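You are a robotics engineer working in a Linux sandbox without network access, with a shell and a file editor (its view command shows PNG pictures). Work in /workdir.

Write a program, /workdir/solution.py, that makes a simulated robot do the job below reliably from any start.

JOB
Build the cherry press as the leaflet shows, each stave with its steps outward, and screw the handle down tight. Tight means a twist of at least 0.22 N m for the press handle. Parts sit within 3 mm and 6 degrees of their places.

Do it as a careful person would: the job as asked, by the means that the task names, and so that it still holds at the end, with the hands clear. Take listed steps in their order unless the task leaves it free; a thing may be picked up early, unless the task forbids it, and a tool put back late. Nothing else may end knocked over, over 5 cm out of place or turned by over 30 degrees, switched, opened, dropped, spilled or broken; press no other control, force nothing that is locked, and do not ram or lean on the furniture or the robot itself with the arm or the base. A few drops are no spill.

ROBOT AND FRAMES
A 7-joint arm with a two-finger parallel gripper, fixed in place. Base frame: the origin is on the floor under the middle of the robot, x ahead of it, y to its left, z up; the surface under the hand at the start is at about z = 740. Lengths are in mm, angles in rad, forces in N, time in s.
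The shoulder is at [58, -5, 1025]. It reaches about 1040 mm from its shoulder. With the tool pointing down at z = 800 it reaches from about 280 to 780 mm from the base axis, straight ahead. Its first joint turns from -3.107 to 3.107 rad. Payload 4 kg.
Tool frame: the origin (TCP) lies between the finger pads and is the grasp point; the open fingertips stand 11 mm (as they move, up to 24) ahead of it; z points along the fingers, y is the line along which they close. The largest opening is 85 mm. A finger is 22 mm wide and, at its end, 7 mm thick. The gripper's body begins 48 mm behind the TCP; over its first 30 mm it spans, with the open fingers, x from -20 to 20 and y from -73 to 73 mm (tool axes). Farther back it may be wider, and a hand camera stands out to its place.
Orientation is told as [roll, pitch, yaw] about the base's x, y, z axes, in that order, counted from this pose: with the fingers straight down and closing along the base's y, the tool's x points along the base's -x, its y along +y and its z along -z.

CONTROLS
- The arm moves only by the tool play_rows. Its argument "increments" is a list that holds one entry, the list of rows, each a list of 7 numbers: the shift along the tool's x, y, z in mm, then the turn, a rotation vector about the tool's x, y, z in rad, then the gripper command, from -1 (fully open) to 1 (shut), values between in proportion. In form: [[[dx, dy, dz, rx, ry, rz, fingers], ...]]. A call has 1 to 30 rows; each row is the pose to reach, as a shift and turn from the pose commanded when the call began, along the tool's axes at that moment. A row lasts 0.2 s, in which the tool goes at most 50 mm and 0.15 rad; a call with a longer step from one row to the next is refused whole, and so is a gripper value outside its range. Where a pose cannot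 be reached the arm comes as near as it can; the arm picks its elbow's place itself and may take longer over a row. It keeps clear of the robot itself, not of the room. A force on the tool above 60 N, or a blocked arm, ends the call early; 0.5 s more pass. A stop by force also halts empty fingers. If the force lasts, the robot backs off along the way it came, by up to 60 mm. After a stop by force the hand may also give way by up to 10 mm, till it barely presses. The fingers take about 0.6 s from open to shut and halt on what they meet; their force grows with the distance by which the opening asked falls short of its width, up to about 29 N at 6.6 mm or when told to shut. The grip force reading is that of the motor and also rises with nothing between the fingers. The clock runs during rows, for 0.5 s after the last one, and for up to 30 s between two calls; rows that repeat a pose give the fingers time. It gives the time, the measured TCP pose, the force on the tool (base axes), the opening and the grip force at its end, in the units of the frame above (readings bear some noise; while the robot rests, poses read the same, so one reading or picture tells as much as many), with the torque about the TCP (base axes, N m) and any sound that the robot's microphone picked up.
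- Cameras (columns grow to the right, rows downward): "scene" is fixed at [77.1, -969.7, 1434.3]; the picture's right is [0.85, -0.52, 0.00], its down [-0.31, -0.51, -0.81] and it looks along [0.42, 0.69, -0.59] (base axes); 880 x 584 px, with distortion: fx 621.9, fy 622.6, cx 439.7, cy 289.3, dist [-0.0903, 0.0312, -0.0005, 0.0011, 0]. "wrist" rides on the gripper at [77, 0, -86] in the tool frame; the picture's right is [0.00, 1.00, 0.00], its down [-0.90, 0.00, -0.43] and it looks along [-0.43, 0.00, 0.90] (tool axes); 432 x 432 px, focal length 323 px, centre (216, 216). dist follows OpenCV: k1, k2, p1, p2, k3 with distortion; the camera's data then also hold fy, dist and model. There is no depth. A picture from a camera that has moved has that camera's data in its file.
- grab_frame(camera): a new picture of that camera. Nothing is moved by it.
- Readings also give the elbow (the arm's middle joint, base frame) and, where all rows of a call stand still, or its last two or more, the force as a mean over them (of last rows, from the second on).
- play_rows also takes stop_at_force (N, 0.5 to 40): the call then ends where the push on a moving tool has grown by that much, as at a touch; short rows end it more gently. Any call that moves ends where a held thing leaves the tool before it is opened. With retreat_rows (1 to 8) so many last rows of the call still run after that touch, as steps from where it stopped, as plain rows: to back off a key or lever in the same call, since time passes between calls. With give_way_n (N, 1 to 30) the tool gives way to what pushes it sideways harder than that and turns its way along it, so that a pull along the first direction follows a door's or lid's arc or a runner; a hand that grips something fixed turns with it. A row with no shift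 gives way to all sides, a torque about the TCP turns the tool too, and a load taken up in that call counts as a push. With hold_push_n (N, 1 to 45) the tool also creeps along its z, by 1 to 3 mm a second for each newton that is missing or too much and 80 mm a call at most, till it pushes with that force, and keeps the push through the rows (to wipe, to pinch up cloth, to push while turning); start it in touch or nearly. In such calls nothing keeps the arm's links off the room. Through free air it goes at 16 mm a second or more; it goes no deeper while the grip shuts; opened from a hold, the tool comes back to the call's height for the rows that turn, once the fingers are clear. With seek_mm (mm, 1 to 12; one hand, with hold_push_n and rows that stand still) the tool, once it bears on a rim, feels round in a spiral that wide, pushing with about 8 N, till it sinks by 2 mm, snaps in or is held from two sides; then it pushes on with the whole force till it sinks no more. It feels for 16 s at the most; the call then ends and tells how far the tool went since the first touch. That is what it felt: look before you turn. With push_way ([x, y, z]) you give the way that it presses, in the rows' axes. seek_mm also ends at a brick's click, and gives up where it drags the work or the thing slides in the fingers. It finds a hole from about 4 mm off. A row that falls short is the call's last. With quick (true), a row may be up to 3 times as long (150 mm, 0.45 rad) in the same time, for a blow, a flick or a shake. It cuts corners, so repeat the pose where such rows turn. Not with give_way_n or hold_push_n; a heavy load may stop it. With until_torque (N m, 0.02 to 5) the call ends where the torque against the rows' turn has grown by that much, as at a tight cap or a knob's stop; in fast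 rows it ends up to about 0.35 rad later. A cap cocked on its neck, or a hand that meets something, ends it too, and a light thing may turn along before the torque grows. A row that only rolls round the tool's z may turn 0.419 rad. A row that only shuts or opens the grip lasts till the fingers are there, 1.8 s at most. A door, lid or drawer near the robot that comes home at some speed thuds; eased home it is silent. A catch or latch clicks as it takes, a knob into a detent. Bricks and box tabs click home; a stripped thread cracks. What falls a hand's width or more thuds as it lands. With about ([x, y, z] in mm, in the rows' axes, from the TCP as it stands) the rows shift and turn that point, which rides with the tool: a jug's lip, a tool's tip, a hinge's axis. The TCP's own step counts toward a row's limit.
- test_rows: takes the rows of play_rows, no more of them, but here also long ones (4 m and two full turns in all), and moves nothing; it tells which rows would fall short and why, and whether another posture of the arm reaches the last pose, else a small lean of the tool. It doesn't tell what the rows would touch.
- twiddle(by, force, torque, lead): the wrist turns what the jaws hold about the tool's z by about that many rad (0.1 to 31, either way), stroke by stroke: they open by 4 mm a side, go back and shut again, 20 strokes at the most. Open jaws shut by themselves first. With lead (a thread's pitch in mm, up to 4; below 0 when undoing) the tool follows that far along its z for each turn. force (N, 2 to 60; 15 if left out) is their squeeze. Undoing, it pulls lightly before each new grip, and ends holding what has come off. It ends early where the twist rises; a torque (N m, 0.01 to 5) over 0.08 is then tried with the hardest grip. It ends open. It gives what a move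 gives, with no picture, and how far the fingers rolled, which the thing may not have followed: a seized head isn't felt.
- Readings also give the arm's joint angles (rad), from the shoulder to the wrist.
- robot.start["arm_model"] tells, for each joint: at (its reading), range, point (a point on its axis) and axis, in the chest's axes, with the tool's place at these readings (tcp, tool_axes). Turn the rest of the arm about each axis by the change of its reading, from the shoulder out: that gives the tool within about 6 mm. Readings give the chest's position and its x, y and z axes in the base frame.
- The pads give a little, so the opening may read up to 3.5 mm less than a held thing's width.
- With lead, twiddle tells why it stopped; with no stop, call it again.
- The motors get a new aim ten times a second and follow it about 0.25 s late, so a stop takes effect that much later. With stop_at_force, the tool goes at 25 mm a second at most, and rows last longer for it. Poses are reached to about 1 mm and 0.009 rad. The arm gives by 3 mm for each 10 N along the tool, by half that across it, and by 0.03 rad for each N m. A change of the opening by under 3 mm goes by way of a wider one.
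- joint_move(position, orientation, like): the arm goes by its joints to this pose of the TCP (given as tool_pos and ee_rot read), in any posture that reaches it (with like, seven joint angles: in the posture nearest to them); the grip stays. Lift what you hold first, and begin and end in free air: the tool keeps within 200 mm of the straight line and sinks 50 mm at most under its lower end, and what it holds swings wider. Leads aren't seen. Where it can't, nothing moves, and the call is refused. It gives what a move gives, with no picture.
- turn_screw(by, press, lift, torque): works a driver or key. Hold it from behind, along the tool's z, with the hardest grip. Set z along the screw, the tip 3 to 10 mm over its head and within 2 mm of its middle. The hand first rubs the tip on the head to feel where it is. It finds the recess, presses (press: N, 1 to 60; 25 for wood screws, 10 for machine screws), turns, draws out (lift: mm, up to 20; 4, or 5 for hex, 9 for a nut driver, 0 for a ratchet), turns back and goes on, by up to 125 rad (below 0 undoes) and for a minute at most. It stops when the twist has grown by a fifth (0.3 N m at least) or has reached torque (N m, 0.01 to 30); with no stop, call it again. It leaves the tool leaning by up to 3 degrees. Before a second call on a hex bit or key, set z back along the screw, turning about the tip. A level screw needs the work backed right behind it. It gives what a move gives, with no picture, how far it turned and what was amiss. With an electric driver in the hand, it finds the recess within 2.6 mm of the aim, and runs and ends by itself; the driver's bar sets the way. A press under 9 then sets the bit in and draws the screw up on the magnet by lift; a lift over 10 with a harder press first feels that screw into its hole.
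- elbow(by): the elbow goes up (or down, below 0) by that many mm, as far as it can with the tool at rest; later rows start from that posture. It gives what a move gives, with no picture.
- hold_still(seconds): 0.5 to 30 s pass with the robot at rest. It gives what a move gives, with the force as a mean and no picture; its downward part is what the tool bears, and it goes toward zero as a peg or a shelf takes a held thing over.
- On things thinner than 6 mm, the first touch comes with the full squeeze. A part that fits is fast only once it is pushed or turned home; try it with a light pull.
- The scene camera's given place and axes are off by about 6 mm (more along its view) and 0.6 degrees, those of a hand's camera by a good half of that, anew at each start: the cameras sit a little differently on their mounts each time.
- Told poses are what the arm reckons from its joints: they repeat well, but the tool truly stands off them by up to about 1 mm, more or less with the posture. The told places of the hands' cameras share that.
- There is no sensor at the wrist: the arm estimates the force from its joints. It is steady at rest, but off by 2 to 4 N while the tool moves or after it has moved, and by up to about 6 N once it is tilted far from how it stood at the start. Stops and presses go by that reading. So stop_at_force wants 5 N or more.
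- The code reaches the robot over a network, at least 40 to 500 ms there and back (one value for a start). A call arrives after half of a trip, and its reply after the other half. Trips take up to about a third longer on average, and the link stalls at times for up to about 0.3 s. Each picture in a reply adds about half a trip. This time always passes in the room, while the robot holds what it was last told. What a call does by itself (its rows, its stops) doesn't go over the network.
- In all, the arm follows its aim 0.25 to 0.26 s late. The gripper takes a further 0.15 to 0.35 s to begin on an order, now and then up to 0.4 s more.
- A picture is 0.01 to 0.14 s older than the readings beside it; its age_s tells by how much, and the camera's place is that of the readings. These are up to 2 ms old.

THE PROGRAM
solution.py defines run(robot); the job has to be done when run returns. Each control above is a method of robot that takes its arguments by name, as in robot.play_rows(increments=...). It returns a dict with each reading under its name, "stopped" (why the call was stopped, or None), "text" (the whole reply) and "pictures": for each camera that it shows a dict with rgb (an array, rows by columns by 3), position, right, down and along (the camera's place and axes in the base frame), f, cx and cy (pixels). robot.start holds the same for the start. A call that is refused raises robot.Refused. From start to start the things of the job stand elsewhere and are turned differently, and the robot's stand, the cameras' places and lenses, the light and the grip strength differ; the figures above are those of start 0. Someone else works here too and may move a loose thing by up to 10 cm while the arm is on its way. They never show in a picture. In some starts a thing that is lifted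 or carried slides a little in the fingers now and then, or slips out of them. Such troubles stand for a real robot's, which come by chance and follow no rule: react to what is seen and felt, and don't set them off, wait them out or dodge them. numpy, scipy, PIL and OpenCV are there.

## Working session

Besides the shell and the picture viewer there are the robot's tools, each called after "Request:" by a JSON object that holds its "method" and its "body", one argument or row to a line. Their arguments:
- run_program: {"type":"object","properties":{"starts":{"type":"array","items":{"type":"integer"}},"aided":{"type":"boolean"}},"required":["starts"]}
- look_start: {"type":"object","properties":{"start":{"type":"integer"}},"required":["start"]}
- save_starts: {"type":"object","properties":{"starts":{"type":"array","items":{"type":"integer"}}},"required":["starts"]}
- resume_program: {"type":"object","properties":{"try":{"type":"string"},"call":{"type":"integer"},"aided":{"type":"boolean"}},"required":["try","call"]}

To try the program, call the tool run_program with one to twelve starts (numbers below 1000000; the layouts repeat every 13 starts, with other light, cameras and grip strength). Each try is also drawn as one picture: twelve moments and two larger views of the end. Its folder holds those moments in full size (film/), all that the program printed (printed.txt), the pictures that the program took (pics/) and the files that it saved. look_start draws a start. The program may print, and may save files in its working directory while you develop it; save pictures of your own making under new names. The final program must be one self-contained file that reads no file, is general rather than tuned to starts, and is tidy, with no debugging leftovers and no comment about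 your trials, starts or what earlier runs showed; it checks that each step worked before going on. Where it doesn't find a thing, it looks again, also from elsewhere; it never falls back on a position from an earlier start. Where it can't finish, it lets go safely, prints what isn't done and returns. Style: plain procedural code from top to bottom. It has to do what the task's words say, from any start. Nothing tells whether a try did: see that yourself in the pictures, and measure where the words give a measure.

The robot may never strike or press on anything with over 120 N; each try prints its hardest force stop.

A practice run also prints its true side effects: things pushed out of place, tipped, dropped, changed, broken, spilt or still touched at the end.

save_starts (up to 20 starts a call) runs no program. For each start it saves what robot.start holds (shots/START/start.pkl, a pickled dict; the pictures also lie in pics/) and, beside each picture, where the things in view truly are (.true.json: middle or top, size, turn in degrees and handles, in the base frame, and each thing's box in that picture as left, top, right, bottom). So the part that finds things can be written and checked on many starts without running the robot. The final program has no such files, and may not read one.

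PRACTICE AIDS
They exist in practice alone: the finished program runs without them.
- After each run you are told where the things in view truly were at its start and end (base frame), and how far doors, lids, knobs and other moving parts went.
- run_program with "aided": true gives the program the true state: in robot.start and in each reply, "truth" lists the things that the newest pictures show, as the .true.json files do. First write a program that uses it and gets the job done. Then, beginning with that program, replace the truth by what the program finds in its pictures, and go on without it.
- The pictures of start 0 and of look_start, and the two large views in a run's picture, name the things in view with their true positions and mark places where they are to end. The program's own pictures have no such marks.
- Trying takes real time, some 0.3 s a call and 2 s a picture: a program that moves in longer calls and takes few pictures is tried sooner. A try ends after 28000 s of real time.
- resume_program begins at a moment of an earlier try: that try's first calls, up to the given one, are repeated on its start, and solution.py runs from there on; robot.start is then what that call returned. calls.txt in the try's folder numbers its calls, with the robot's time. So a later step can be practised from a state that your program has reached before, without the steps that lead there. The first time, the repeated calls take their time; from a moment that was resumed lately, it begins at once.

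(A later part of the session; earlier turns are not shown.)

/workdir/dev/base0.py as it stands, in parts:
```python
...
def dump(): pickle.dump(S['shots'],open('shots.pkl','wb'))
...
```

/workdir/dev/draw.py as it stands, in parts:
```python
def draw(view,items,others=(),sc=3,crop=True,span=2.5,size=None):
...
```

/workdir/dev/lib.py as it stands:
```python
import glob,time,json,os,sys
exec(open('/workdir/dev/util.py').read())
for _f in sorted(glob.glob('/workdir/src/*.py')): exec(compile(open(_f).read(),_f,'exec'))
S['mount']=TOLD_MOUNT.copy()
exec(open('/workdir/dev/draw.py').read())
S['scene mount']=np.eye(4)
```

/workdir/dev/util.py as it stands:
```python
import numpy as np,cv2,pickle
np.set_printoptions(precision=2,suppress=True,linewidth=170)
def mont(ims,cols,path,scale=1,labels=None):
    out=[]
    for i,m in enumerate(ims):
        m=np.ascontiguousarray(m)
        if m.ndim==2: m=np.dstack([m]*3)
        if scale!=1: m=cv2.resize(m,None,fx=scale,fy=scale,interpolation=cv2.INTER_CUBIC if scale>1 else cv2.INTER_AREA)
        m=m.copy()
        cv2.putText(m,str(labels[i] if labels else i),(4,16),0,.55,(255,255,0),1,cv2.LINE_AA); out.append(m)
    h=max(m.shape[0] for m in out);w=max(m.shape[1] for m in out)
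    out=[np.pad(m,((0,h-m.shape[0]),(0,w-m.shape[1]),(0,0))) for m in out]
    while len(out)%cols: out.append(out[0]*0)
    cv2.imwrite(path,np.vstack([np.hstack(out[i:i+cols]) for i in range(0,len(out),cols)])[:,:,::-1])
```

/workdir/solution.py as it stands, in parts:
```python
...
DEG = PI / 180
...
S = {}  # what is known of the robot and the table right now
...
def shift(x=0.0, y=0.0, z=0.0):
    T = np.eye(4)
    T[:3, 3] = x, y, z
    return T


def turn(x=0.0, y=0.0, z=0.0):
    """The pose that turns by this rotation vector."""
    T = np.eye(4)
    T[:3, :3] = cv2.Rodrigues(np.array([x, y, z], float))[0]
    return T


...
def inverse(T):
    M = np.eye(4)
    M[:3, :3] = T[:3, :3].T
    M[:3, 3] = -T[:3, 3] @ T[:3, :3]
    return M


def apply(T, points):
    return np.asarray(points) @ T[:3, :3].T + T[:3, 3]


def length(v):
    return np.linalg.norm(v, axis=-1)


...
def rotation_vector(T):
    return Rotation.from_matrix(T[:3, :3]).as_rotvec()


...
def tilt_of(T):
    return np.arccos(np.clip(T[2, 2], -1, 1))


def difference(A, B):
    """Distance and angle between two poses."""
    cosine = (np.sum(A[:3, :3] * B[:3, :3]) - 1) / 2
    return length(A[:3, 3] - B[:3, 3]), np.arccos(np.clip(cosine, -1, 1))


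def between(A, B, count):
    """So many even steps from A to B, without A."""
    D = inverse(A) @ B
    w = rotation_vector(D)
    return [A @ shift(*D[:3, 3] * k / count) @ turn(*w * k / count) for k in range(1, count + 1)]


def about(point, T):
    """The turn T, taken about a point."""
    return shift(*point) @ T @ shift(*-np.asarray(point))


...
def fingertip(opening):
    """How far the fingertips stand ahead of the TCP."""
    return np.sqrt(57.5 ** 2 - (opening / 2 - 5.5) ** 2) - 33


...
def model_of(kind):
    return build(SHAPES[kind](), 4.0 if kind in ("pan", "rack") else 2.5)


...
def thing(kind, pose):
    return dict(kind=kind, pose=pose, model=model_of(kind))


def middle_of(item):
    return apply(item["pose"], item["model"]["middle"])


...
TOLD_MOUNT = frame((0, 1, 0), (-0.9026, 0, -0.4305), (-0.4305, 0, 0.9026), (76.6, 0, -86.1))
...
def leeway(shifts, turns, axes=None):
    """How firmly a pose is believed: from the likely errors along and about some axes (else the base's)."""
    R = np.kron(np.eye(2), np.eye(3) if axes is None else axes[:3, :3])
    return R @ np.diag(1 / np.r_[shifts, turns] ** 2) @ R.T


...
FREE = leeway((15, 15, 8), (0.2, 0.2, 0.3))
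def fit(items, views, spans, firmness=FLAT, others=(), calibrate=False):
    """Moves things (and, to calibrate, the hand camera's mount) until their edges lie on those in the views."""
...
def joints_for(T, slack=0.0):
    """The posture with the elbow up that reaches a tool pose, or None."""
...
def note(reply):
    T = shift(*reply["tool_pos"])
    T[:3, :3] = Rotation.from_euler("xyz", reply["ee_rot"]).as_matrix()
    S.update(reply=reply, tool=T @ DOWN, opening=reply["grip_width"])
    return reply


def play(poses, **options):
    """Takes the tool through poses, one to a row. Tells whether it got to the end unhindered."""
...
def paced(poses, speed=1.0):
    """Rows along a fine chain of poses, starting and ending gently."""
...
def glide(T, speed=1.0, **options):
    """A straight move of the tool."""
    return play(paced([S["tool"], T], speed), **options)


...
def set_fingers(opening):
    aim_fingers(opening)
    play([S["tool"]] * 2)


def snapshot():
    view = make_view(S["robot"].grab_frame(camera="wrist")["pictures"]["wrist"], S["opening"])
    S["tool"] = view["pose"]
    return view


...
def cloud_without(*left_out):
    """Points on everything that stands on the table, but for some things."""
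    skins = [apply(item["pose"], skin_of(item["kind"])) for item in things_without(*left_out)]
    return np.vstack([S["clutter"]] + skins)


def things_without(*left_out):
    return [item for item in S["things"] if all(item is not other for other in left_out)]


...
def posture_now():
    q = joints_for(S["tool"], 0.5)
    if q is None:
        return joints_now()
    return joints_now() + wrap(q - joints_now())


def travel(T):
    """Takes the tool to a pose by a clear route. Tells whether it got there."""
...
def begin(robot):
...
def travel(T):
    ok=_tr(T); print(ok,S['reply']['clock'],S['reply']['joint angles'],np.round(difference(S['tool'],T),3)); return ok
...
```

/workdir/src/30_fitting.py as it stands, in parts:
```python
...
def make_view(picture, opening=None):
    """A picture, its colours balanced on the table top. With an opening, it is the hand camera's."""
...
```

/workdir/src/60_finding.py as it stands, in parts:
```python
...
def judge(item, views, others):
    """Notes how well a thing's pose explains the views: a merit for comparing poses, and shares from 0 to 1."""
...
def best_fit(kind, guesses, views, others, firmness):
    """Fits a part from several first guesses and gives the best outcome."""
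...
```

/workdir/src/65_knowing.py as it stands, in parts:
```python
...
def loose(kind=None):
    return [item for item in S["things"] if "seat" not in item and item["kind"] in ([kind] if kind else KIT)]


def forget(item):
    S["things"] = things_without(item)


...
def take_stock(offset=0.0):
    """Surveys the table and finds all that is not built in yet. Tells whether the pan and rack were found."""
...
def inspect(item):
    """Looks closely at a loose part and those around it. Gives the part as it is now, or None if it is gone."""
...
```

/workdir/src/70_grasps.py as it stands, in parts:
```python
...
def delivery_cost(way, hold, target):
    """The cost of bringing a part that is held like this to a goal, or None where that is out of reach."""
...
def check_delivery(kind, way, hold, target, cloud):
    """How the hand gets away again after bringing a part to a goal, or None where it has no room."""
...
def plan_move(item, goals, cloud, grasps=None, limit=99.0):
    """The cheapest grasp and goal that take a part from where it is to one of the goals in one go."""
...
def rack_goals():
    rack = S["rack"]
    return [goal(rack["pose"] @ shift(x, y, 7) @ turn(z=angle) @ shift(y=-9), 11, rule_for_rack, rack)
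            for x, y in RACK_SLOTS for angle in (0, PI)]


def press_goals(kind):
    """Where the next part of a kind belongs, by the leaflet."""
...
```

View /workdir/start0/pics/000_scene.png

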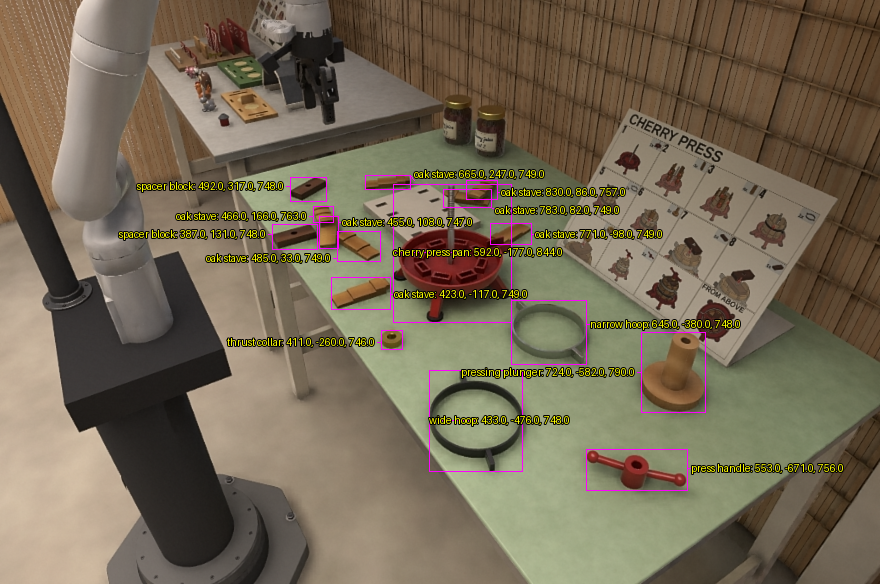

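```bash
cd /workdir && cat > src/80_skills.py <<'EOF'

# ---------------------------------------------------------------- handling parts

def report(*words):
    pass


def settle(T):
    """Brings the tool exactly to a pose close by."""
    for _ in range(3):
        gap, angle = difference(S["tool"], T)
        if gap < 0.4 and angle < 0.005:
            break
        if not glide(T, 0.5):
            return False
    return True


def creep(T, force, step=2.0):
    """Moves slowly to a pose, or till the push has grown by that force. Tells whether the way was free."""
    gap, angle = difference(S["tool"], T)
    return play(between(S["tool"], T, int(max(gap / step, angle / 0.05)) + 1), stop_at_force=force)


def refit(item, view, firmness, spans=(6, 4, 2.5, 2)):
    """A copy of a thing, fitted to one more view."""
    others = things_without(item) + ([S["held"]] if S["held"] and S["held"] is not item else [])
    fresh = thing(item["kind"], item["pose"])
    fit([fresh], [view], spans, firmness, others)
    return judge(fresh, [view], others)


def check_hold(view):
    """Finds how the held part sits in the fingers. Tells whether it is still there."""
    item, tool = S["held"], view["pose"]
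    if S["opening"] < 1.5:
        S["held"] = None
        return False
    item["pose"] = tool @ S["in hand"]
    fresh = refit(item, view, leeway((3, 1, 3), (0.03, 0.1, 0.03), tool))
    if fresh["edges"] < GOOD[item["kind"]]:
        pads = (0, 0, fingertip(S["opening"]) - 8)
        guesses = [tool @ shift(x, 0, z) @ about(pads, turn(y=angle)) @ S["in hand"]
                   for x, z in ((0, 0), (0, 6), (6, 0), (-6, 0)) for angle in (0, 0.15, -0.15, 0.35, -0.35)]
        slid = best_fit(item["kind"], guesses, [view], S["things"], leeway((8, 2, 8), (0.1, 0.3, 0.1), tool))
        fresh = slid if slid["edges"] > fresh["edges"] + 0.08 else fresh
    hold = inverse(tool) @ fresh["pose"]
    report("hold", round(fresh["edges"], 2), apply(hold, item["model"]["middle"]) - apply(S["in hand"], item["model"]["middle"]), rotation_vector(hold @ inverse(S["in hand"])) / DEG, S["opening"])
    item.update(fresh)
    S["in hand"] = hold
    return True


def pick(item, grasp):
    """Takes up a part. Tells whether it is held."""
    T, way, width = grasp["tool"], grasp["entry"]["way"], grasp["way"]["width"]
    set_fingers(grasp["entry"]["opening"])
    if not travel(shift(*45 * way) @ T):
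        return False
    fresh = refit(item, snapshot(), leeway((3, 3, 0.05), (1e-3, 1e-3, 0.05)))
    offset = middle_of(fresh) - middle_of(item)
    report("pregrasp", round(fresh["edges"], 2), offset)
    if fresh["edges"] < 0.45 or length(offset) > 4:
        return False
    T = shift(*offset) @ T
    if glide(shift(*18 * way) @ T, 0.5) and creep(T, 8, 3) and settle(T):
        set_fingers(0)
        report("grip", S["opening"], S["reply"]["force"], difference(S["tool"], T))
        if width - 4.5 < S["opening"] < width + 2.5:
            forget(item)
            S.update(held=item, way=grasp["way"])
            S["in hand"] = inverse(S["tool"]) @ T @ grasp["hold"]
            play(paced([S["tool"]] + [shift(*step) @ T for step in grasp["lift"]], 0.3))
            return check_hold(snapshot())
        set_fingers(grasp["entry"]["opening"])
    glide(shift(*45 * way) @ T, 0.5)
    return False


def plan_delivery(goals):
    """The best of some goals for the part as it is held now, and the hand's way out from there."""
    cloud, here, options = cloud_without(), posture_now(), []
    for target in goals:
        cost = delivery_cost(S["way"], S["in hand"], target)
        if cost is not None:
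            options.append((cost + 0.15 * length(joints_for(target["pose"] @ inverse(S["in hand"])) - here), target))
    best = 99, None, None
    for cost, target in sorted(options, key=lambda option: option[0]):
        leave = cost < best[0] and check_delivery(S["held"]["kind"], S["way"], S["in hand"], target, cloud)
        if leave and cost + leave["cost"] < best[0]:
            best = cost + leave["cost"], target, leave
    return best[1:]


def let_go(leave):
    item = S["held"]
    item["pose"] = S["tool"] @ S["in hand"]
    set_fingers(leave["opening"])
    S["things"].append(item)
    S["held"] = None
    glide(shift(*45 * leave["way"]) @ S["tool"], 0.4)


def deliver(goals):
    """Brings the held part to the best of some goals and lets go. Gives that goal, or None."""
    item = S["held"]
    target, leave = plan_delivery(goals)
    if target is None or not travel(shift(z=target["drop"] + 25) @ target["pose"] @ inverse(S["in hand"])):
        return None
    pose = target["pose"]
    for height in (5, 3):
        view = snapshot()
        if not check_hold(view):
            return None
        if target["fixture"]:
            seen = refit(target["fixture"], view, leeway((2, 2, 1), (0.003, 0.003, 0.02)))
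            pose = seen["pose"] @ inverse(target["fixture"]["pose"]) @ target["pose"]
            report("fixture", round(seen["edges"], 2), pose[:3, 3] - target["pose"][:3, 3], rotation_vector(pose @ inverse(target["pose"])) / DEG)
        T = pose @ inverse(S["in hand"])
        settle(shift(z=target["drop"] + height) @ T)
    for z in np.r_[target["drop"] - 3, target["drop"] - 6, 3, 0, -2, -4]:
        free = creep(shift(z=z) @ T, 12, 1.5)
        report("down", z, free, S["tool"][:3, 3] - T[:3, 3], S["reply"]["force"], S["reply"]["text"][-150:] if not free else "")
        if not free:
            break
    check_hold(snapshot())
    let_go(leave)
    fresh = refit(item, snapshot(), FREE)
    report("left", round(fresh["edges"], 2), (inverse(pose) @ fresh["pose"])[:3, 3], rotation_vector(inverse(pose) @ fresh["pose"]) / DEG)
    item["pose"] = target["pose"]
    return target

EOF
cat > src/90_main.py <<'EOF'

# ---------------------------------------------------------------- the job

STEPS = ["stave"] * 8 + ["wide hoop", "narrow hoop", "plunger", "block", "block", "collar", "handle"]


def checkpoint():
    pass


def build_in(kind):
    for attempt in range(6):
        checkpoint()
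        items = sorted(loose(kind), key=lambda item: item.get("tries", 0) * 20 - middle_of(item)[2])
        if not items:
            return False
        item = inspect(items[0])
        if item is None:
            continue
        cloud, goals = cloud_without(item), press_goals(kind)
        plan = plan_move(item, goals, cloud)
        if plan is None and kind == "stave":
            goals = rack_goals()
            plan = plan_move(item, goals, cloud)
        report("plan", item, plan and (plan["grasp"]["way"]["name"], round(plan["cost"], 2)))
        if plan and pick(item, plan["grasp"]):
            target = deliver(goals)
            if target is None:
                return False
            if target["fixture"] is S["pan"]:
                item["seat"] = inverse(S["pan"]["pose"]) @ target["pose"]
                return True
        else:
            item["tries"] = item.get("tries", 0) + 1
    return False


def run(robot):
    begin(robot)
    take_stock()
    for kind in STEPS:
        build_in(kind)
EOF
cat > dev/harness.py <<'EOF'

# ======== dev harness
import pickle, time, base64, zlib, traceback
np.set_printoptions(precision=1, suppress=True, linewidth=170)
NAMES={'cherry press pan':'pan','oak stave':'stave','wide hoop':'wide hoop','narrow hoop':'narrow hoop','pressing plunger':'plunger','spacer block':'block','thrust collar':'collar','press handle':'handle'}
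D = dict(n=0, truth=[], views=[], log=[], t0=time.time(), calls=[])
def _strip(o):
    return {k: v for k, v in o.items() if k != 'model'}
def _state():
    memo = {}
    def c(o):
        if isinstance(o, dict):
            if id(o) not in memo:
                memo[id(o)] = {}
                memo[id(o)].update({k: c(v) for k, v in o.items() if k not in ('model', 'robot')})
            return memo[id(o)]
        if isinstance(o, list): return [c(v) for v in o]
        return o
    return c(S)
def _restore(st):
    S.clear(); S.update(st)
    for it in S['things'] + ([S['held']] if S['held'] else []): it['model'] = model_of(it['kind'])
class Spy:
    def __init__(s, r): s.r = r; s.start = r.start; s.Refused = r.Refused
    def __getattr__(s, name):
        f = getattr(s.r, name)
        def g(**kw):
            out = f(**kw); D['n'] += 1
            if out.get('truth'): D['truth'] = out['truth']['things'] if isinstance(out['truth'], dict) else out['truth']
            D['calls'].append((D['n'], name, {k: v for k, v in kw.items()}, {k: v for k, v in out.items() if k != 'pictures'}))
            if name == 'grab_frame':
                p = out['pictures'][kw['camera']]
                D['views'].append(dict(n=D['n'], cam=kw['camera'], meta={k: v for k, v in p.items() if k != 'rgb'}, opening=S.get('opening'),
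                    things=[_strip(t) for t in S.get('things', [])], held=S.get('held') and _strip(S['held']), hold=S.get('in hand'), mount=S.get('mount'), gain=S.get('hand gain'), truth=D['truth'], png=cv2.imencode('.png', p['rgb'])[1].tobytes()))
            elif out.get('stopped') or 'sound' in out.get('text', ''):
                report('  !', name, out.get('stopped'), out.get('sound') or out.get('sounds') or '')
            return out
        return g
def _vs(it):
    s = '%s e%.2f at%s' % (it['kind'], it.get('edges', 0), middle_of(it).round())
    c = [t for t in D['truth'] if NAMES.get(t['name']) == it['kind']]
    if c:
        t = min(c, key=lambda t: length(t['centre'] - middle_of(it))); s += ' d%s tilt %.0f/%d' % (middle_of(it) - t['centre'], tilt_of(it['pose']) / DEG, t['tilt'])
    return s
def _fmt(w):
    if isinstance(w, dict) and 'kind' in w: return _vs(w)
    if isinstance(w, (float, np.floating)): return '%.3g' % w
    if isinstance(w, tuple): return '(' + ' '.join(map(_fmt, w)) + ')'
    return str(w)
def report(*words):
    with open('log.txt', 'a') as f: f.write('%d %s\n' % (D['n'], ' '.join(map(_fmt, words))))
def checkpoint():
    pickle.dump(_state(), open('state_%04d.pkl' % D['n'], 'wb')); report('== checkpoint', 'clock', S['reply']['clock'], 'real %.0f cpu %.0f' % (time.time() - D['t0'], time.process_time()))
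_run = run
def run(robot):
    spy = Spy(robot)
    try:
        if RESUME:
            _restore(pickle.loads(zlib.decompress(base64.b64decode(RESUME[1])))); D['n'] = RESUME[0]; S['robot'] = spy
            note(spy.hold_still(seconds=0.5))
        dev_main(spy)
    except Exception:
        print(traceback.format_exc()[-1500:]); report(traceback.format_exc())
    finally:
        checkpoint()
        pickle.dump(D['views'], open('views.pkl', 'wb')); pickle.dump(D['calls'], open('calls.pkl', 'wb'))
        print('calls', D['n'], 'real %.0f cpu %.0f' % (time.time() - D['t0'], time.process_time()))
EOF
cat > dev/mk.py <<'EOF'
#!/usr/bin/env python3
# usage: mk.py TAIL [state.pkl]  -> solution.py with dev harness
import sys,glob,base64,zlib,re,ast
s=''.join(open(f).read() for f in sorted(glob.glob('/workdir/src/*.py')))+open('/workdir/dev/harness.py').read()+open(sys.argv[1]).read()
if len(sys.argv)>2:
    s+='\nRESUME=(%d,%r)\n'%(int(re.findall(r'state_(\d+)',sys.argv[2])[0]),base64.b64encode(zlib.compress(open(sys.argv[2],'rb').read())).decode())
else: s+='\nRESUME=None\n'
ast.parse(s);open('/workdir/solution.py','w').write(s)
EOF
chmod +x dev/mk.py
cat > dev/t1.py <<'EOF'
def dev_main(robot):
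    if not RESUME:
        begin(robot); take_stock()
        for it in S['things']: report(it)
        report('mount',(inverse(TOLD_MOUNT)@S['mount'])[:3,3])
    for kind in STEPS[:2]: build_in(kind)
EOF
dev/mk.py dev/t1.py
```

```text
(no output)
```

Request:
{"method": "run_program", "body": {
  "starts": [0],
  "aided": true
}}

```text
start 0: the program ran to its end; ended at 652 s after 455 calls; force stops 0; side effects: none; picture: runs/007_start0/film.png
truly, at the start (base frame, mm): cherry press pan middle [592.0, -177.0, 844.0], turned 87.0 degrees; oak stave middle [455.0, 108.0, 747.0], turned 154.0 degrees; oak stave middle [771.0, -98.0, 749.0], turned 105.0 degrees; oak stave middle [783.0, 82.0, 749.0], turned 43.0 degrees; oak stave middle [485.0, 33.0, 749.0], turned 13.0 degrees; oak stave middle [466.0, 166.0, 763.0], turned -16.0 degrees; oak stave middle [665.0, 247.0, 749.0], turned -113.0 degrees; oak stave middle [830.0, 86.0, 757.0], turned -59.0 degrees; oak stave middle [423.0, -117.0, 749.0], turned -93.0 degrees; wide hoop middle [433.0, -476.0, 748.0], turned 70.0 degrees; narrow hoop middle [645.0, -380.0, 748.0], turned -90.0 degrees; pressing plunger middle [724.0, -582.0, 790.0], turned -76.0 degrees; spacer block middle [387.0, 131.0, 748.0], turned 178.0 degrees; spacer block middle [492.0, 317.0, 748.0], turned -156.0 degrees; thrust collar middle [411.0, -260.0, 746.0], turned -64.0 degrees; press handle middle [553.0, -671.0, 756.0], turned 128.0 degrees
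truly, at the end (base frame, mm): cherry press pan middle [592.0, -177.0, 844.0], turned 87.0 degrees; oak stave middle [455.0, 108.0, 747.0], turned 153.0 degrees; oak stave middle [771.0, -98.0, 749.0], turned 105.0 degrees; oak stave middle [783.0, 82.0, 749.0], turned 43.0 degrees; oak stave middle [485.0, 33.0, 749.0], turned 13.0 degrees; oak stave middle [601.0, -7.0, 800.0], turned 3.0 degrees; oak stave middle [665.0, 247.0, 749.0], turned -113.0 degrees; oak stave middle [830.0, 86.0, 757.0], turned -59.0 degrees; oak stave middle [423.0, -117.0, 749.0], turned -93.0 degrees; wide hoop middle [433.0, -476.0, 748.0], turned 70.0 degrees; narrow hoop middle [645.0, -380.0, 748.0], turned -90.0 degrees; pressing plunger middle [724.0, -582.0, 790.0], turned -76.0 degrees; spacer block middle [387.0, 131.0, 748.0], turned 178.0 degrees; spacer block middle [492.0, 317.0, 748.0], turned -156.0 degrees; thrust collar middle [411.0, -260.0, 746.0], turned -64.0 degrees; press handle middle [553.0, -671.0, 756.0], turned 128.0 degrees
calls 455 real 752 cpu 127
```

```bash
cd /workdir && cat runs/007_start0/log.txt | cut -c1-220; ls runs/007_start0; du -sh runs/007_start0; df -h . | tail -1
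```

```text
46 pan e0.82 at[ 591. -176.  844.] d[-0.7  0.8 -0.5] tilt 0/0
46 rack e0.84 at[652.  67. 749.]
46 plunger e0.84 at[ 723. -581.  790.] d[-0.5  0.8  0. ] tilt 0/0
46 wide hoop e0.75 at[ 433. -475.  748.] d[-0.   0.8 -0. ] tilt 0/0
46 narrow hoop e0.81 at[ 645. -380.  748.] d[-0.2  0.4  0. ] tilt 0/0
46 handle e0.87 at[ 553. -670.  756.] d[-0.4  0.7  0.1] tilt 0/0
46 block e0.86 at[491. 317. 748.] d[-1.  -0.1 -0. ] tilt 0/0
46 block e0.81 at[387. 132. 748.] d[-0.4  0.7 -0. ] tilt 0/0
46 stave e0.93 at[664. 248. 749.] d[-0.5  0.7 -0. ] tilt 90/90
46 stave e0.91 at[771. -98. 749.] d[-0.2  0.1  0. ] tilt 90/90
46 stave e0.93 at[ 423. -117.  749.] d[-0.3  0.5 -0. ] tilt 90/90
46 stave e0.85 at[484.  34. 749.] d[-0.8  1.1  0. ] tilt 90/90
46 stave e0.75 at[466. 166. 763.] d[0.  0.4 0.2] tilt 70/70
46 stave e0.78 at[829.  86. 757.] d[-0.7  0.2 -0.3] tilt 79/79
46 stave e0.77 at[782.  83. 749.] d[-0.8  1.2 -0. ] tilt 90/90
46 stave e0.84 at[454. 109. 747.] d[-0.7  0.9  0. ] tilt 95/95
46 collar e0.84 at[ 410. -259.  746.] d[-0.8  1.   0. ] tilt 0/0
46 mount [-0.9  0.5 -1.9]
46 == checkpoint clock 111 real 113 cpu 33
51 plan stave e0.78 at[466. 166. 763.] d[ 0.1  0.4 -0.3] tilt 70/70 (width 1.12)
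54 pregrasp 0.81 [-0.2 -0.1  0. ]
60 grip 34 [-0.4, -1.1, -0.6] (0.615 0.00511)
62 hold 0.88 [-0.8  0.5  0.2] [0.3 0.8 0.3] 34
65 hold 0.62 [-0.2  0.1  0.5] [0.1 0.5 0.1] 34
65 fixture 0.9 [0.5 0.4 0.3] [ 0.2  0.1 -0.1]
69 hold 0.62 [ 0.1 -0.  -0. ] [ 0.1 -0.5 -0. ] 34
69 fixture 0.87 [0.8 0.6 0.6] [ 0.   0.1 -0.1]
72 down 8 True [ 0.2 -0.1  8.3] [-1.6, 0.2, 0.1] 
73 down 5 True [-0.7  0.4  4.3] [-1.5, -1.4, 0.0] 
74 down 3 True [0.3 0.2 2.6] [-0.8, 0.0, 0.3] 
75 down 0 True [ 0.3 -0.3  1. ] [0.0, 0.7, -1.3] 
76 down -2 True [ 0.2 -0.1 -0.5] [-0.5, -0.7, 3.3] 
77 down -4 True [ 0.2 -0.  -0.6] [-1.4, -0.3, 9.1] 
78 hold 0.69 [-0.  -0.1  0.1] [-0.3 -0.7 -0.2] 34
81 left 0.73 [ 0.8  0.8 -0.4] [-0.8 -0.1  0.7]
81 == checkpoint clock 159 real 169 cpu 37
87 plan stave e0.70 at[602.  -9. 800.] d[-0.2 -0.1  0.3] tilt 0/0 (width 0.25)
90 pregrasp 0.7 [-0.2 -0.3  0. ]
94 grip 34 [-0.8, -0.7, 0.4] (0.3 0.00362)
96 hold 0.64 [-0.9  0.3 -0.4] [0.2 0.8 0.2] 34
98 hold 0.64 [-0.1  0.1  0.2] [ 0.3 -0.2  0.1] 34
98 fixture 0.93 [ 0.2  1.6 -0.1] [ 0.1  0.  -0.1]
102 hold 0.61 [-0. -0.  0.] [-0.3  0.3 -0.2] 34
102 fixture 0.88 [0.4 1.5 0.6] [ 0.1  0.2 -0.2]
106 down 8 True [ 0.1 -1.   8.4] [0.5, -0.4, -1.0] 
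107 down 5 True [-0.   0.3  5. ] [-0.3, -0.9, 0.8] 
108 down 3 True [-0.4  0.5  3.4] [-0.4, -1.4, -0.9] 
109 down 0 True [ 0.4 -0.1 -0.1] [0.0, 0.1, 0.9] 
110 down -2 True [-0.  -0.4  0. ] [-0.2, 1.7, 3.8] 
111 down -4 True [ 0.3 -0.5 -0.1] [-2.0, -2.1, 10.1] 
112 hold 0.68 [0.1 0.1 0. ] [ 0.1 -1.   0. ] 34
115 left 0.74 [ 0.6 -0.2 -0.5] [-0.6 -0.2  0.1]
115 == checkpoint clock 215 real 240 cpu 55
119 plan stave e0.74 at[601.  -9. 800.] d[-0.7 -0.   0.3] tilt 0/0 (width 0.26)
122 pregrasp 0.74 [ 0.3 -0.2 -0. ]
128 grip 34 [-1.3, 0.9, 0.8] (1.17 0.00151)
130 hold 0.58 [-1.1  0.4 -0.2] [-0.   1.1  0.1] 34
132 hold 0.61 [ 0.1 -0.  -0. ] [-0.2  0.  -0.2] 34
132 fixture 0.95 [0.4 1.5 0. ] [ 0.1  0.  -0.1]
136 hold 0.6 [-0.  0.  0.] [-0.2  0.1 -0.1] 34
136 fixture 0.89 [0.4 1.7 0.3] [ 0.2  0.1 -0.2]
139 down 8 True [-0.2 -0.   8.3] [-1.2, 1.9, -0.3] 
140 down 5 True [0.1 0.1 6. ] [-1.9, -0.2, -0.7] 
141 down 3 True [-0.1 -0.1  2.2] [-1.9, -0.1, 0.6] 
142 down 0 True [ 0.3 -0.   0.1] [-1.9, 0.6, -1.5] 
143 down -2 True [0.5 0.7 0.3] [-3.0, -1.2, 3.8] 
144 down -4 True [0.3 0.2 0.1] [-1.4, 1.0, 10.1] 
145 hold 0.65 [-0.  -0.   0.1] [ 0.2 -0.7 -0. ] 34
148 left 0.7 [ 0.8 -0.1 -0.1] [-1.1 -0.3  0.2]
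148 == checkpoint clock 255 real 289 cpu 60
152 plan stave e0.76 at[601.  -9. 800.] d[-0.6  0.2  0.2] tilt 0/0 (width 0.26)
155 pregrasp 0.7 [ 0.2  0.  -0. ]
161 grip 34 [-0.4, 1.2, -0.9] (0.664 0.00585)
163 hold 0.62 [-0.9 -0.2 -0.1] [0.1 0.9 0.1] 34
165 hold 0.63 [-0.  -0.1  0.1] [ 0.  -0.1 -0. ] 34
165 fixture 0.94 [0.4 1.7 0.1] [ 0.1  0.  -0.1]
169 hold 0.62 [-0.2 -0.   0.3] [-0.4  0.4 -0.3] 34
169 fixture 0.88 [0.5 2.  0.2] [ 0.1  0.1 -0.2]
173 down 8 True [-0.1 -0.7  7.3] [1.1, -1.1, -0.4] 
174 down 5 True [0.5 0.3 5.6] [-0.3, -0.2, 0.0] 
175 down 3 True [-0.7 -0.   3.2] [0.6, -0.1, -1.1] 
176 down 0 True [0.2 0.3 0.1] [0.6, -1.4, 0.0] 
177 down -2 True [0.1 0.1 0.1] [-1.9, 0.2, 3.5] 
178 down -4 True [ 0.6 -0.   0.1] [-1.9, -0.1, 8.9] 
179 hold 0.68 [ 0.  -0.   0.1] [ 0.3 -0.6  0.2] 34
182 left 0.74 [ 0.5 -0.1 -0.1] [-0.9 -0.1  0.1]
182 == checkpoint clock 295 real 337 cpu 64
186 plan stave e0.76 at[601.  -8. 800.] d[-0.6  0.6  0. ] tilt 0/0 (width 0.26)
189 pregrasp 0.7 [ 0.2 -0.5  0.1]
195 grip 34 [0.3, -0.5, -0.5] (0.56 0.00632)
197 hold 0.61 [-1.1  0.2 -0.9] [0.1 1.  0.2] 34
199 hold 0.63 [ 0.2 -0.  -0.2] [0.1 0.3 0.1] 34
199 fixture 0.94 [ 0.5  1.8 -0.3] [ 0.1  0.  -0.1]
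203 hold 0.61 [-0.2  0.   0.3] [-0.2 -0.3 -0.2] 34
203 fixture 0.85 [0.5 2.2 0.3] [ 0.1  0.1 -0.3]
207 down 8 True [0.6 0.4 8.7] [-1.5, 0.0, -0.8] 
208 down 5 True [ 0.2 -1.   5.1] [-0.4, 1.2, 1.3] 
209 down 3 True [-0.   0.6  2.9] [-0.9, 0.2, -0.6] 
210 down 0 True [-0.   0.1  0.3] [0.5, -1.6, -1.3] 
211 down -2 True [-0.   0.2  0.2] [-1.4, -2.1, 3.9] 
212 down -4 True [-0.  -0.3  0.1] [-4.0, 0.1, 12.5] 
213 hold 0.67 [ 0. -0.  0.] [ 0.2 -0.5 -0. ] 34
216 left 0.68 [ 0.7 -0.3 -0.2] [-0.9 -0.2  0.6]
216 == checkpoint clock 336 real 383 cpu 68
220 plan stave e0.75 at[601.  -8. 800.] d[0.1 0.7 0.1] tilt 0/0 (width 0.25)
223 pregrasp 0.67 [ 0.6 -0.6  0.1]
229 grip 34 [1.3, -1.1, 0.1] (0.212 0.00534)
231 hold 0.63 [-0.5  0.2 -0.6] [-0.   1.1  0.2] 34
233 hold 0.62 [-0. -0.  0.] [0.1 0.1 0.2] 34
233 fixture 0.9 [ 0.3  1.6 -0.3] [ 0.1 -0.  -0.1]
236 hold 0.58 [-0.1 -0.   0.1] [0.3 0.2 0.3] 34
236 fixture 0.85 [0.3 1.9 0.3] [ 0.1  0.1 -0.3]
240 down 8 True [-0.3 -0.6  6.8] [0.8, -0.1, -0.1] 
241 down 5 True [0.3 0.5 5.5] [-2.2, 0.3, -1.1] 
242 down 3 True [-0.2 -0.6  2.6] [-0.6, 0.1, -1.0] 
243 down 0 True [-0.   0.   0.7] [0.1, 0.1, -0.9] 
244 down -2 True [ 0.1 -0.1  0.3] [-0.9, -2.1, 1.8] 
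245 down -4 True [0.2 0.3 0.2] [-2.2, -1.1, 8.6] 
246 hold 0.66 [0.1 0.  0.1] [-0.4 -1.1 -0.6] 34
249 left 0.68 [ 0.6 -0.4  0.1] [-0.8 -0.2  1.2]
249 == checkpoint clock 374 real 428 cpu 71
254 plan stave e0.74 at[601.  -9. 800.] d[0.5 0.2 0.5] tilt 0/0 (width 0.25)
257 pregrasp 0.73 [-0.  0. -0.]
263 grip 34 [0.0, -1.9, -1.2] (0.176 0.00418)
265 hold 0.65 [-0.7 -0.   0.3] [-0.1  0.6  0.1] 34
267 hold 0.64 [-0.1  0.   0.1] [-0.   0.3 -0.1] 34
267 fixture 0.92 [0.5 1.9 0.1] [ 0.1 -0.  -0.2]
271 hold 0.63 [ 0. -0. -0.] [-0.1 -0.3 -0.2] 34
271 fixture 0.88 [0.7 2.2 0.1] [ 0.2  0.1 -0.3]
275 down 8 True [-0.3  0.1  7.6] [-0.1, -0.8, 0.3] 
276 down 5 True [-0.3 -0.   4.8] [-1.2, -0.5, -1.4] 
277 down 3 True [-0.3 -0.1  2.9] [0.3, -0.7, -0.3] 
278 down 0 True [ 0.7 -0.1  0.5] [-2.5, -0.2, -0.5] 
279 down -2 True [0.5 0.3 0.3] [-0.9, 0.3, 5.0] 
280 down -4 True [ 0.7 -0.2  0.2] [-2.6, 0.5, 10.9] 
281 hold 0.69 [-0.1  0.   0.2] [ 0.  -0.3  0.1] 34
284 left 0.75 [ 0.9 -0.   0.1] [-1.  -0.1  0.1]
284 == checkpoint clock 414 real 472 cpu 75
290 plan stave e0.70 at[602.  -8. 800.] d[ 0.1 -0.   0.4] tilt 0/0 (width 0.26)
293 pregrasp 0.73 [-0.  -0.3  0. ]
296 grip 34 [-0.5, 0.3, -1.7] (0.485 0.00258)
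298 hold 0.62 [-1.   0.2 -0.2] [ 0.4  1.  -0.2] 34
300 hold 0.62 [ 0.1  0.  -0.1] [-0.2  0.1 -0.2] 34
300 fixture 0.9 [0.6 2.  0. ] [ 0.1  0.  -0.1]
304 hold 0.62 [ 0.  -0.   0.1] [ 0.1 -0.4  0.1] 34
304 fixture 0.89 [0.6 2.3 0.3] [ 0.   0.1 -0.3]
308 down 8 True [0.2 0.3 7.8] [-0.4, -0.6, -0.8] 
309 down 5 True [ 0.2 -0.2  4.8] [-1.0, -0.8, -0.2] 
310 down 3 True [-0.1 -0.4  3.8] [-1.8, -0.6, -0.4] 
311 down 0 True [-0.4  0.3  0.1] [-1.2, -1.0, 1.3] 
312 down -2 True [-0.6  0.1  0. ] [-2.6, 0.3, 6.8] 
313 down -4 True [-0.2  0.1 -0.1] [-5.5, 0.2, 12.3] 
314 hold 0.67 [-0.1 -0.   0.4] [-0.4 -0.4 -0.1] 34
317 left 0.7 [ 0.3 -0.5 -0.1] [-0.9 -0.2  0.6]
317 == checkpoint clock 465 real 533 cpu 89
321 plan stave e0.74 at[601.  -8. 800.] d[ 0.1 -0.2  0.2] tilt 0/0 (width 0.26)
324 pregrasp 0.69 [ 0.3 -0.5  0.1]
330 grip 34 [-1.1, -0.2, -0.4] (0.697 0.00816)
332 hold 0.64 [-0.6  0.1 -0.5] [-0.3  1.  -0.2] 34
334 hold 0.63 [-0. -0.  0.] [-0.   0.  -0.1] 34
334 fixture 0.94 [0.9 2.  0.1] [ 0.1  0.1 -0.2]
338 hold 0.6 [0. 0. 0.] [-0.2 -0.1 -0.2] 34
338 fixture 0.87 [0.6 2.4 0.4] [ 0.1  0.1 -0.3]
342 down 8 True [ 0.4 -0.4  8.1] [-0.9, 0.1, -0.7] 
343 down 5 True [-0.2  0.4  4.9] [0.0, 1.3, -1.0] 
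344 down 3 True [-0.1  0.2  3.5] [-0.8, 1.0, 0.0] 
345 down 0 True [-0.1  0.2  0.3] [0.9, -0.5, 0.0] 
346 down -2 True [ 0.3 -0.1  0.3] [-2.2, 0.3, 4.6] 
347 down -4 True [ 0.3 -0.3  0.1] [-2.3, 0.7, 13.1] 
348 hold 0.68 [-0.2 -0.1  0.5] [ 0.4 -0.4  0.3] 34
351 left 0.68 [-0.  -0.2 -0.4] [-0.9 -0.2 -0.3]
351 == checkpoint clock 505 real 581 cpu 92
357 plan stave e0.70 at[601.  -8. 800.] d[ 0.1 -0.2  0.3] tilt 0/0 (width 0.26)
360 pregrasp 0.72 [-0.  -0.2  0. ]
366 grip 34 [0.4, 0.9, 3.5] (0.252 0.00442)
368 hold 0.6 [-0.8  0.1 -0.1] [0.3 1.  0. ] 34
370 hold 0.64 [-0.  -0.   0.1] [0.1 0.1 0.1] 34
370 fixture 0.92 [ 0.6  2.1 -0.1] [ 0.1  0.  -0.2]
374 hold 0.62 [-0.1 -0.   0.2] [-0.1 -0.3 -0.1] 34
374 fixture 0.86 [0.8 2.2 0.4] [ 0.1  0.1 -0.3]
378 down 8 True [0.4 0.  7.7] [-1.9, 1.1, 0.1] 
379 down 5 True [ 0.1 -0.1  5.7] [-0.1, -0.4, -0.5] 
380 down 3 True [-0.5  0.2  2.7] [-1.8, 1.2, -0.5] 
381 down 0 True [-0.3  0.   0.1] [-0.3, 0.2, -0.6] 
382 down -2 True [-0.1  0.3 -0.3] [-2.7, 1.5, 3.7] 
383 down -4 True [0.6 0.2 0. ] [-5.3, 2.0, 11.0] 
384 hold 0.7 [ 0.1 -0.   0.1] [ 0.  -0.4 -0. ] 34
387 left 0.72 [ 0.6  0.2 -0.1] [-0.8 -0.2  0.4]
387 == checkpoint clock 558 real 642 cpu 107
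391 plan stave e0.74 at[602.  -8. 800.] d[-0.4 -0.1  0.2] tilt 0/0 (width 0.26)
394 pregrasp 0.67 [ 0.4 -0.8  0.1]
400 grip 34 [-0.6, 0.0, -0.1] (0.574 0.00452)
402 hold 0.64 [-0.3 -0.4 -0.5] [-0.   0.8  0. ] 34
404 hold 0.64 [ 0.1  0.  -0.1] [-0.2  0.1 -0.3] 34
404 fixture 0.94 [ 0.8  2.3 -0.2] [ 0.1  0.  -0.2]
408 hold 0.62 [ 0.1 -0.   0. ] [-0.1 -0.2 -0.3] 34
408 fixture 0.85 [0.6 2.4 0.1] [ 0.1  0.1 -0.3]
412 down 8 True [ 0.3 -0.2  8.3] [0.1, -1.3, -0.5] 
413 down 5 True [ 0.4 -0.4  4.3] [-0.4, -0.6, 0.3] 
414 down 3 True [-0.6  0.4  3.5] [-0.9, 0.1, 0.0] 
415 down 0 True [ 0.7 -0.3  0.5] [-2.2, -0.9, -0.4] 
416 down -2 True [0.2 0.1 0.4] [-1.6, 0.9, 5.8] 
417 down -4 True [ 0.5 -0.4  0.3] [-3.8, -1.1, 14.0] 
418 hold 0.67 [-0.1  0.   0.1] [ 0.4 -0.8  0.3] 34
421 left 0.74 [ 0.5 -0.1 -0.1] [-0.9 -0.1 -0.2]
421 == checkpoint clock 598 real 686 cpu 111
428 plan stave e0.69 at[602.  -8. 800.] d[-0.1 -0.2  0.4] tilt 0/0 (width 0.26)
431 pregrasp 0.75 [ 0.  -0.1  0. ]
434 grip 34 [0.0, -0.8, -1.2] (0.411 0.00259)
436 hold 0.62 [-0.9  0.1 -0.2] [0.3 1.1 0.1] 34
438 hold 0.62 [ 0.1  0.  -0.1] [-0.4  0.1 -0.3] 34
438 fixture 0.9 [0.5 2.2 0. ] [ 0.1 -0.  -0.2]
442 hold 0.6 [-0.1 -0.   0.3] [ 0.3 -0.5  0.2] 34
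442 fixture 0.89 [0.6 2.5 0.1] [ 0.2  0.1 -0.3]
446 down 8 True [-0.1  0.2  7.5] [-0.9, 0.6, 0.8] 
447 down 5 True [-0.2 -0.4  5.4] [-1.1, -1.0, -0.7] 
448 down 3 True [0.3 0.1 2.4] [-2.0, -2.0, 0.3] 
449 down 0 True [0.4 0.2 0.4] [-1.3, -1.1, -0.5] 
450 down -2 True [0.  0.3 0.3] [-1.8, 2.0, 4.7] 
451 down -4 True [0.1 0.2 0.2] [-3.6, 1.1, 14.1] 
452 hold 0.68 [ 0.1 -0.  -0. ] [-0.  -0.4 -0.1] 34
455 left 0.72 [0.2 0.5 0.2] [-1.3 -0.2  0.3]
455 == checkpoint clock 652 real 752 cpu 127
calls.pkl
calls.txt
film
film.png
log.txt
pics
printed.txt
solution.py
state_0046.pkl
state_0081.pkl
state_0115.pkl
state_0148.pkl
state_0182.pkl
state_0216.pkl
state_0249.pkl
state_0284.pkl
state_0317.pkl
state_0351.pkl
state_0387.pkl
state_0421.pkl
state_0455.pkl
views.pkl
62M	runs/007_start0
/dev/vda        252G  1.6G   80G   2% /
```

```bash
cd /workdir && cat >> dev/lib.py <<'EOF'
def load_run(d):
    global VIEWS
    VIEWS={v['n']:v for v in pickle.load(open(d+'/views.pkl','rb'))}
def load_state(p):
    S.clear();S.update(pickle.load(open(p,'rb')))
    for it in S['things']+([S['held']] if S['held'] else []): it['model']=model_of(it['kind'])
def get_view(n):
    r=VIEWS[n];p=dict(r['meta'],rgb=cv2.imdecode(np.frombuffer(r['png'],np.uint8),1))
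    if r['gain'] is not None: S['hand gain']=r['gain']
    S['mount']=r['mount']
    v=make_view(p,r['opening'] if r['cam']=='wrist' else None)
    v['things']=[dict(t,model=model_of(t['kind'])) for t in r['things']];v['truth']=r['truth']
    v['held']=r['held'] and dict(r['held'],model=model_of(r['held']['kind']),pose=v['pose']@r['hold'])
    return v
EOF
cat > /tmp/a.py <<'EOF'
exec(open('/workdir/dev/lib.py').read())
d='runs/007_start0';load_run(d);load_state(d+'/state_0081.pkl')
ims=[]
for n in (54,62,65,69,78,81):
    v=get_view(n); its=v['things']+([v['held']] if v['held'] else [])
    if v['held']: fit([v['held']],[v],(3,2),FREE,v['things'])
    ims.append(draw(v,its,crop=False,sc=1.3))
mont(ims,3,'v/a.png')
C=pickle.load(open(d+'/calls.pkl','rb'))
print(C[76][3])
aim=None
for n,name,kw,out in C[1:82]:
    if name=='grab_frame': 
        if n>50: print(n,'frame',get_view(n)['pose'][:3,3]-S['tool'][:3,3])
        continue
    note(out)
    if name=='joint_move': aim=S['tool'].copy(); aim[:3,3]=kw['position']
    else:
        r=kw['increments'][0][-1]; aim=aim@shift(*r[:3])@turn(*r[3:6])
    if n>40: print(n,name,len(kw.get('increments',[[]])[0]),S['tool'][:3,3]-aim[:3,3],rotation_vector(S['tool']@inverse(aim))/DEG,out['force'])
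EOF
python3 /tmp/a.py | cut -c1-1500
```

```text
{'stopped': None, 'text': "clock: 155.1\ntool_pos: [601.2, -1.7, 800.9]\nee_rot: [0.003, -0.72, -1.511]\nforce: [-1.4, -0.3, 9.1]\nmoment: [0.03, 0.04, -0.07]\ngrip_width: 34.0\nfinger_force: 28.7\njoint angles: [0.368, 0.976, 0.009, 1.403, 0.756, 1.147, 0.81]\nelbow: [387.0, 120.8, 1260.9]\njoints allow a turn about the tool's z of: [5.061, -2.443]\nchest position: [-0.1, -0.2, 1024.8]\nchest axes: [[1.0, 0.0, 0.0002], [0.0, 1.0, 0.0], [-0.0002, 0.0, 1.0]]", 'clock': 155.1, 'tool_pos': [601.2, -1.7, 800.9], 'ee_rot': [0.003, -0.72, -1.511], 'force': [-1.4, -0.3, 9.1], 'moment': [0.03, 0.04, -0.07], 'grip_width': 34.0, 'finger_force': 28.7, 'joint angles': [0.368, 0.976, 0.009, 1.403, 0.756, 1.147, 0.81], 'elbow': [387.0, 120.8, 1260.9], "joints allow a turn about the tool's z of": [5.061, -2.443], 'chest position': [-0.1, -0.2, 1024.8], 'chest axes': [[1.0, 0.0, 0.0002], [0.0, 1.0, 0.0], [-0.0002, 0.0, 1.0]], 'truth': [{'name': 'cherry press pan', 'centre': [592.0, -177.0, 844.0], 'size': [188.0, 216.0, 208.0], 'yaw': 87.0, 'tilt': 0, 'foot_top_z': [740.0, 948.0]}, {'name': 'oak stave', 'centre': [455.0, 108.0, 747.0], 'size': [34.0, 18.0, 107.0], 'yaw': 153.0, 'tilt': 95, 'foot_top_z': [733.0, 761.0]}, {'name': 'oak stave', 'centre': [771.0, -98.0, 749.0], 'size': [34.0, 18.0, 107.0], 'yaw': 105.0, 'tilt': 90, 'foot_top_z': [740.0, 758.0]}, {'name': 'oak stave', 'centre': [783.0, 82.0, 749.0], 'size': [34.0, 18.0, 107.0], 'yaw': 43.0, 'tilt': 90, 'foot_top_z': [740.0, 758.0
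41 play_rows 30 [-0.43  0.02  0.24] [ 0.22 -0.01 -0.08] [-1.2, 1.0, 0.1]
42 play_rows 14 [-0.59  0.02 -0.45] [-0.07  0.04 -0.03] [-0.9, -0.4, 0.1]
43 joint_move 0 [ 0.3 -0.2 -0.2] [0. 0. 0.] [0.0, 0.5, -1.9]
45 play_rows 22 [-0.23  0.23 -0.53] [ 0.25 -0.04 -0.03] [0.0, -0.7, 0.9]
47 play_rows 20 [-0.2   0.02  0.19] [0.42 0.09 0.11] [-1.3, 0.9, 0.0]
48 joint_move 0 [ 0.2  0.  -0.4] [0. 0. 0.] [-0.4, 1.1, -2.8]
50 play_rows 8 [-0.18  0.    0.41] [-0.05 -0.02  0.04] [0.4, -0.5, -1.8]
51 frame [-0.13  0.63 -0.1 ]
52 play_rows 2 [-0.48  0.1   0.21] [0.08 0.08 0.05] [-0.2, 0.3, -2.8]
53 play_rows 9 [-0.51 -0.18  0.12] [ 0.16  0.29 -0.06] [-4.0, 1.9, -1.3]
54 frame [ 0.03  0.52 -0.04]
55 play_rows 3 [ 0.01  0.05 -0.12] [-0.26  0.21 -0.12] [-2.5, 1.9, -0.6]
56 play_rows 6 [-0.1  -0.46  0.05] [-0.16 -0.16 -0.25] [-1.0, 1.1, 0.7]
57 play_rows 1 [-0.46  0.4   0.24] [ 0.31 -0.06 -0.3 ] [-1.7, 0.8, 0.3]
58 play_rows 1 [-0.03  0.17 -0.18] [0.31 0.27 0.16] [-1.1, -0.3, -0.9]
59 play_rows 1 [ 0.31 -0.27  0.21] [0.02 0.22 0.02] [-1.1, 0.4, -2.7]
60 play_rows 2 [ 0.31 -0.17  0.21] [0.02 0.22 0.14] [-0.4, -1.1, -0.6]
61 play_rows 6 [-0.08  0.08 -0.29] [-0.35  0.09  0.06] [-1.1, 1.5, -1.0]
62 frame [-0.11  0.71  0.14]
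63 play_rows 20 [-0.27  0.95 -0.2 ] [-0.11 -0.01 -0.2 ] [0.5, 0.5, 0.5]
64 joint_move 0 [-0.1 -0.1  0.1] [0. 0. 0.] [1.3, -0.8, -1.6]
65 frame [ 0.07  0.47 -0.45]
66 play_rows 3 [-0.28  0.09 -0.79] [ 0.39 -0.04 -0.22] [0.3, -0.7, -0.5]
67 play_rows 1 [ 0.1   0.48 -0.33] [0.34 0.07 0.04] [-1.2, -0.3, -1.9]
68 play_rows 1 [-0.12 -0.52 -0.17] [0.29 0.27 0.21] [-1.1, -0.9, -0.2]
69 frame [ 0.16  0.51 -0.24]
70 play_rows 1 [ 0.   -0.2   0.27] [-0.07 -0.24 -0.15] [-0.9, 1.7, -0.7]
71 play_rows 1 [-0.02 -0.21  0.05] [ 0.07  0.07 -0.21] [0.3, -1.1, -0.5]
72 play_rows 4 [ 0.15 -0.31  0.33] [-0.17  0.01  0.16] [-1.6, 0.2, 0.1]
73 play_rows 3 [-0.57  0.08 -0.39] [0.15 0.12 0.01] [-1.5, -1.4, 0.0]
74 play_rows 2 [-0.3   0.28 -0.81] [-0.21  0.1  -0.07] [-0.8, 0.0, 0.3]
75 play_rows 2 [-0.03 -0.03  0.17] [-0.03 -0.19 -0.16] [0.0, 0.7, -1.3]
76 play_rows 3 [ 0.16 -0.14  1.65] [ 0.07 -0.22  0.03] [-0.5, -0.7, 3.3]
77 play_rows 3 [ 0.35 -0.14  5.03] [ 0.17 -0.26  0.22] [-1.4, -0.3, 9.1]
78 frame [ 0.15  0.55 -0.06]
79 play_rows 2 [ 0.25 -0.14  5.03] [ 0.23 -0.21  0.36] [0.1, -0.4, -0.1]
80 play_rows 5 [-0.81  0.19  0.2 ] [-0.07 -0.01 -0.12] [-0.7, 1.6, -1.9]
81 frame [ 0.44  0.77 -0.29]
82 play_rows 12 [-0.28 -0.18  0.33] [ 0.27 -0.05  0.16] [-3.0, 0.7, -0.7]
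```

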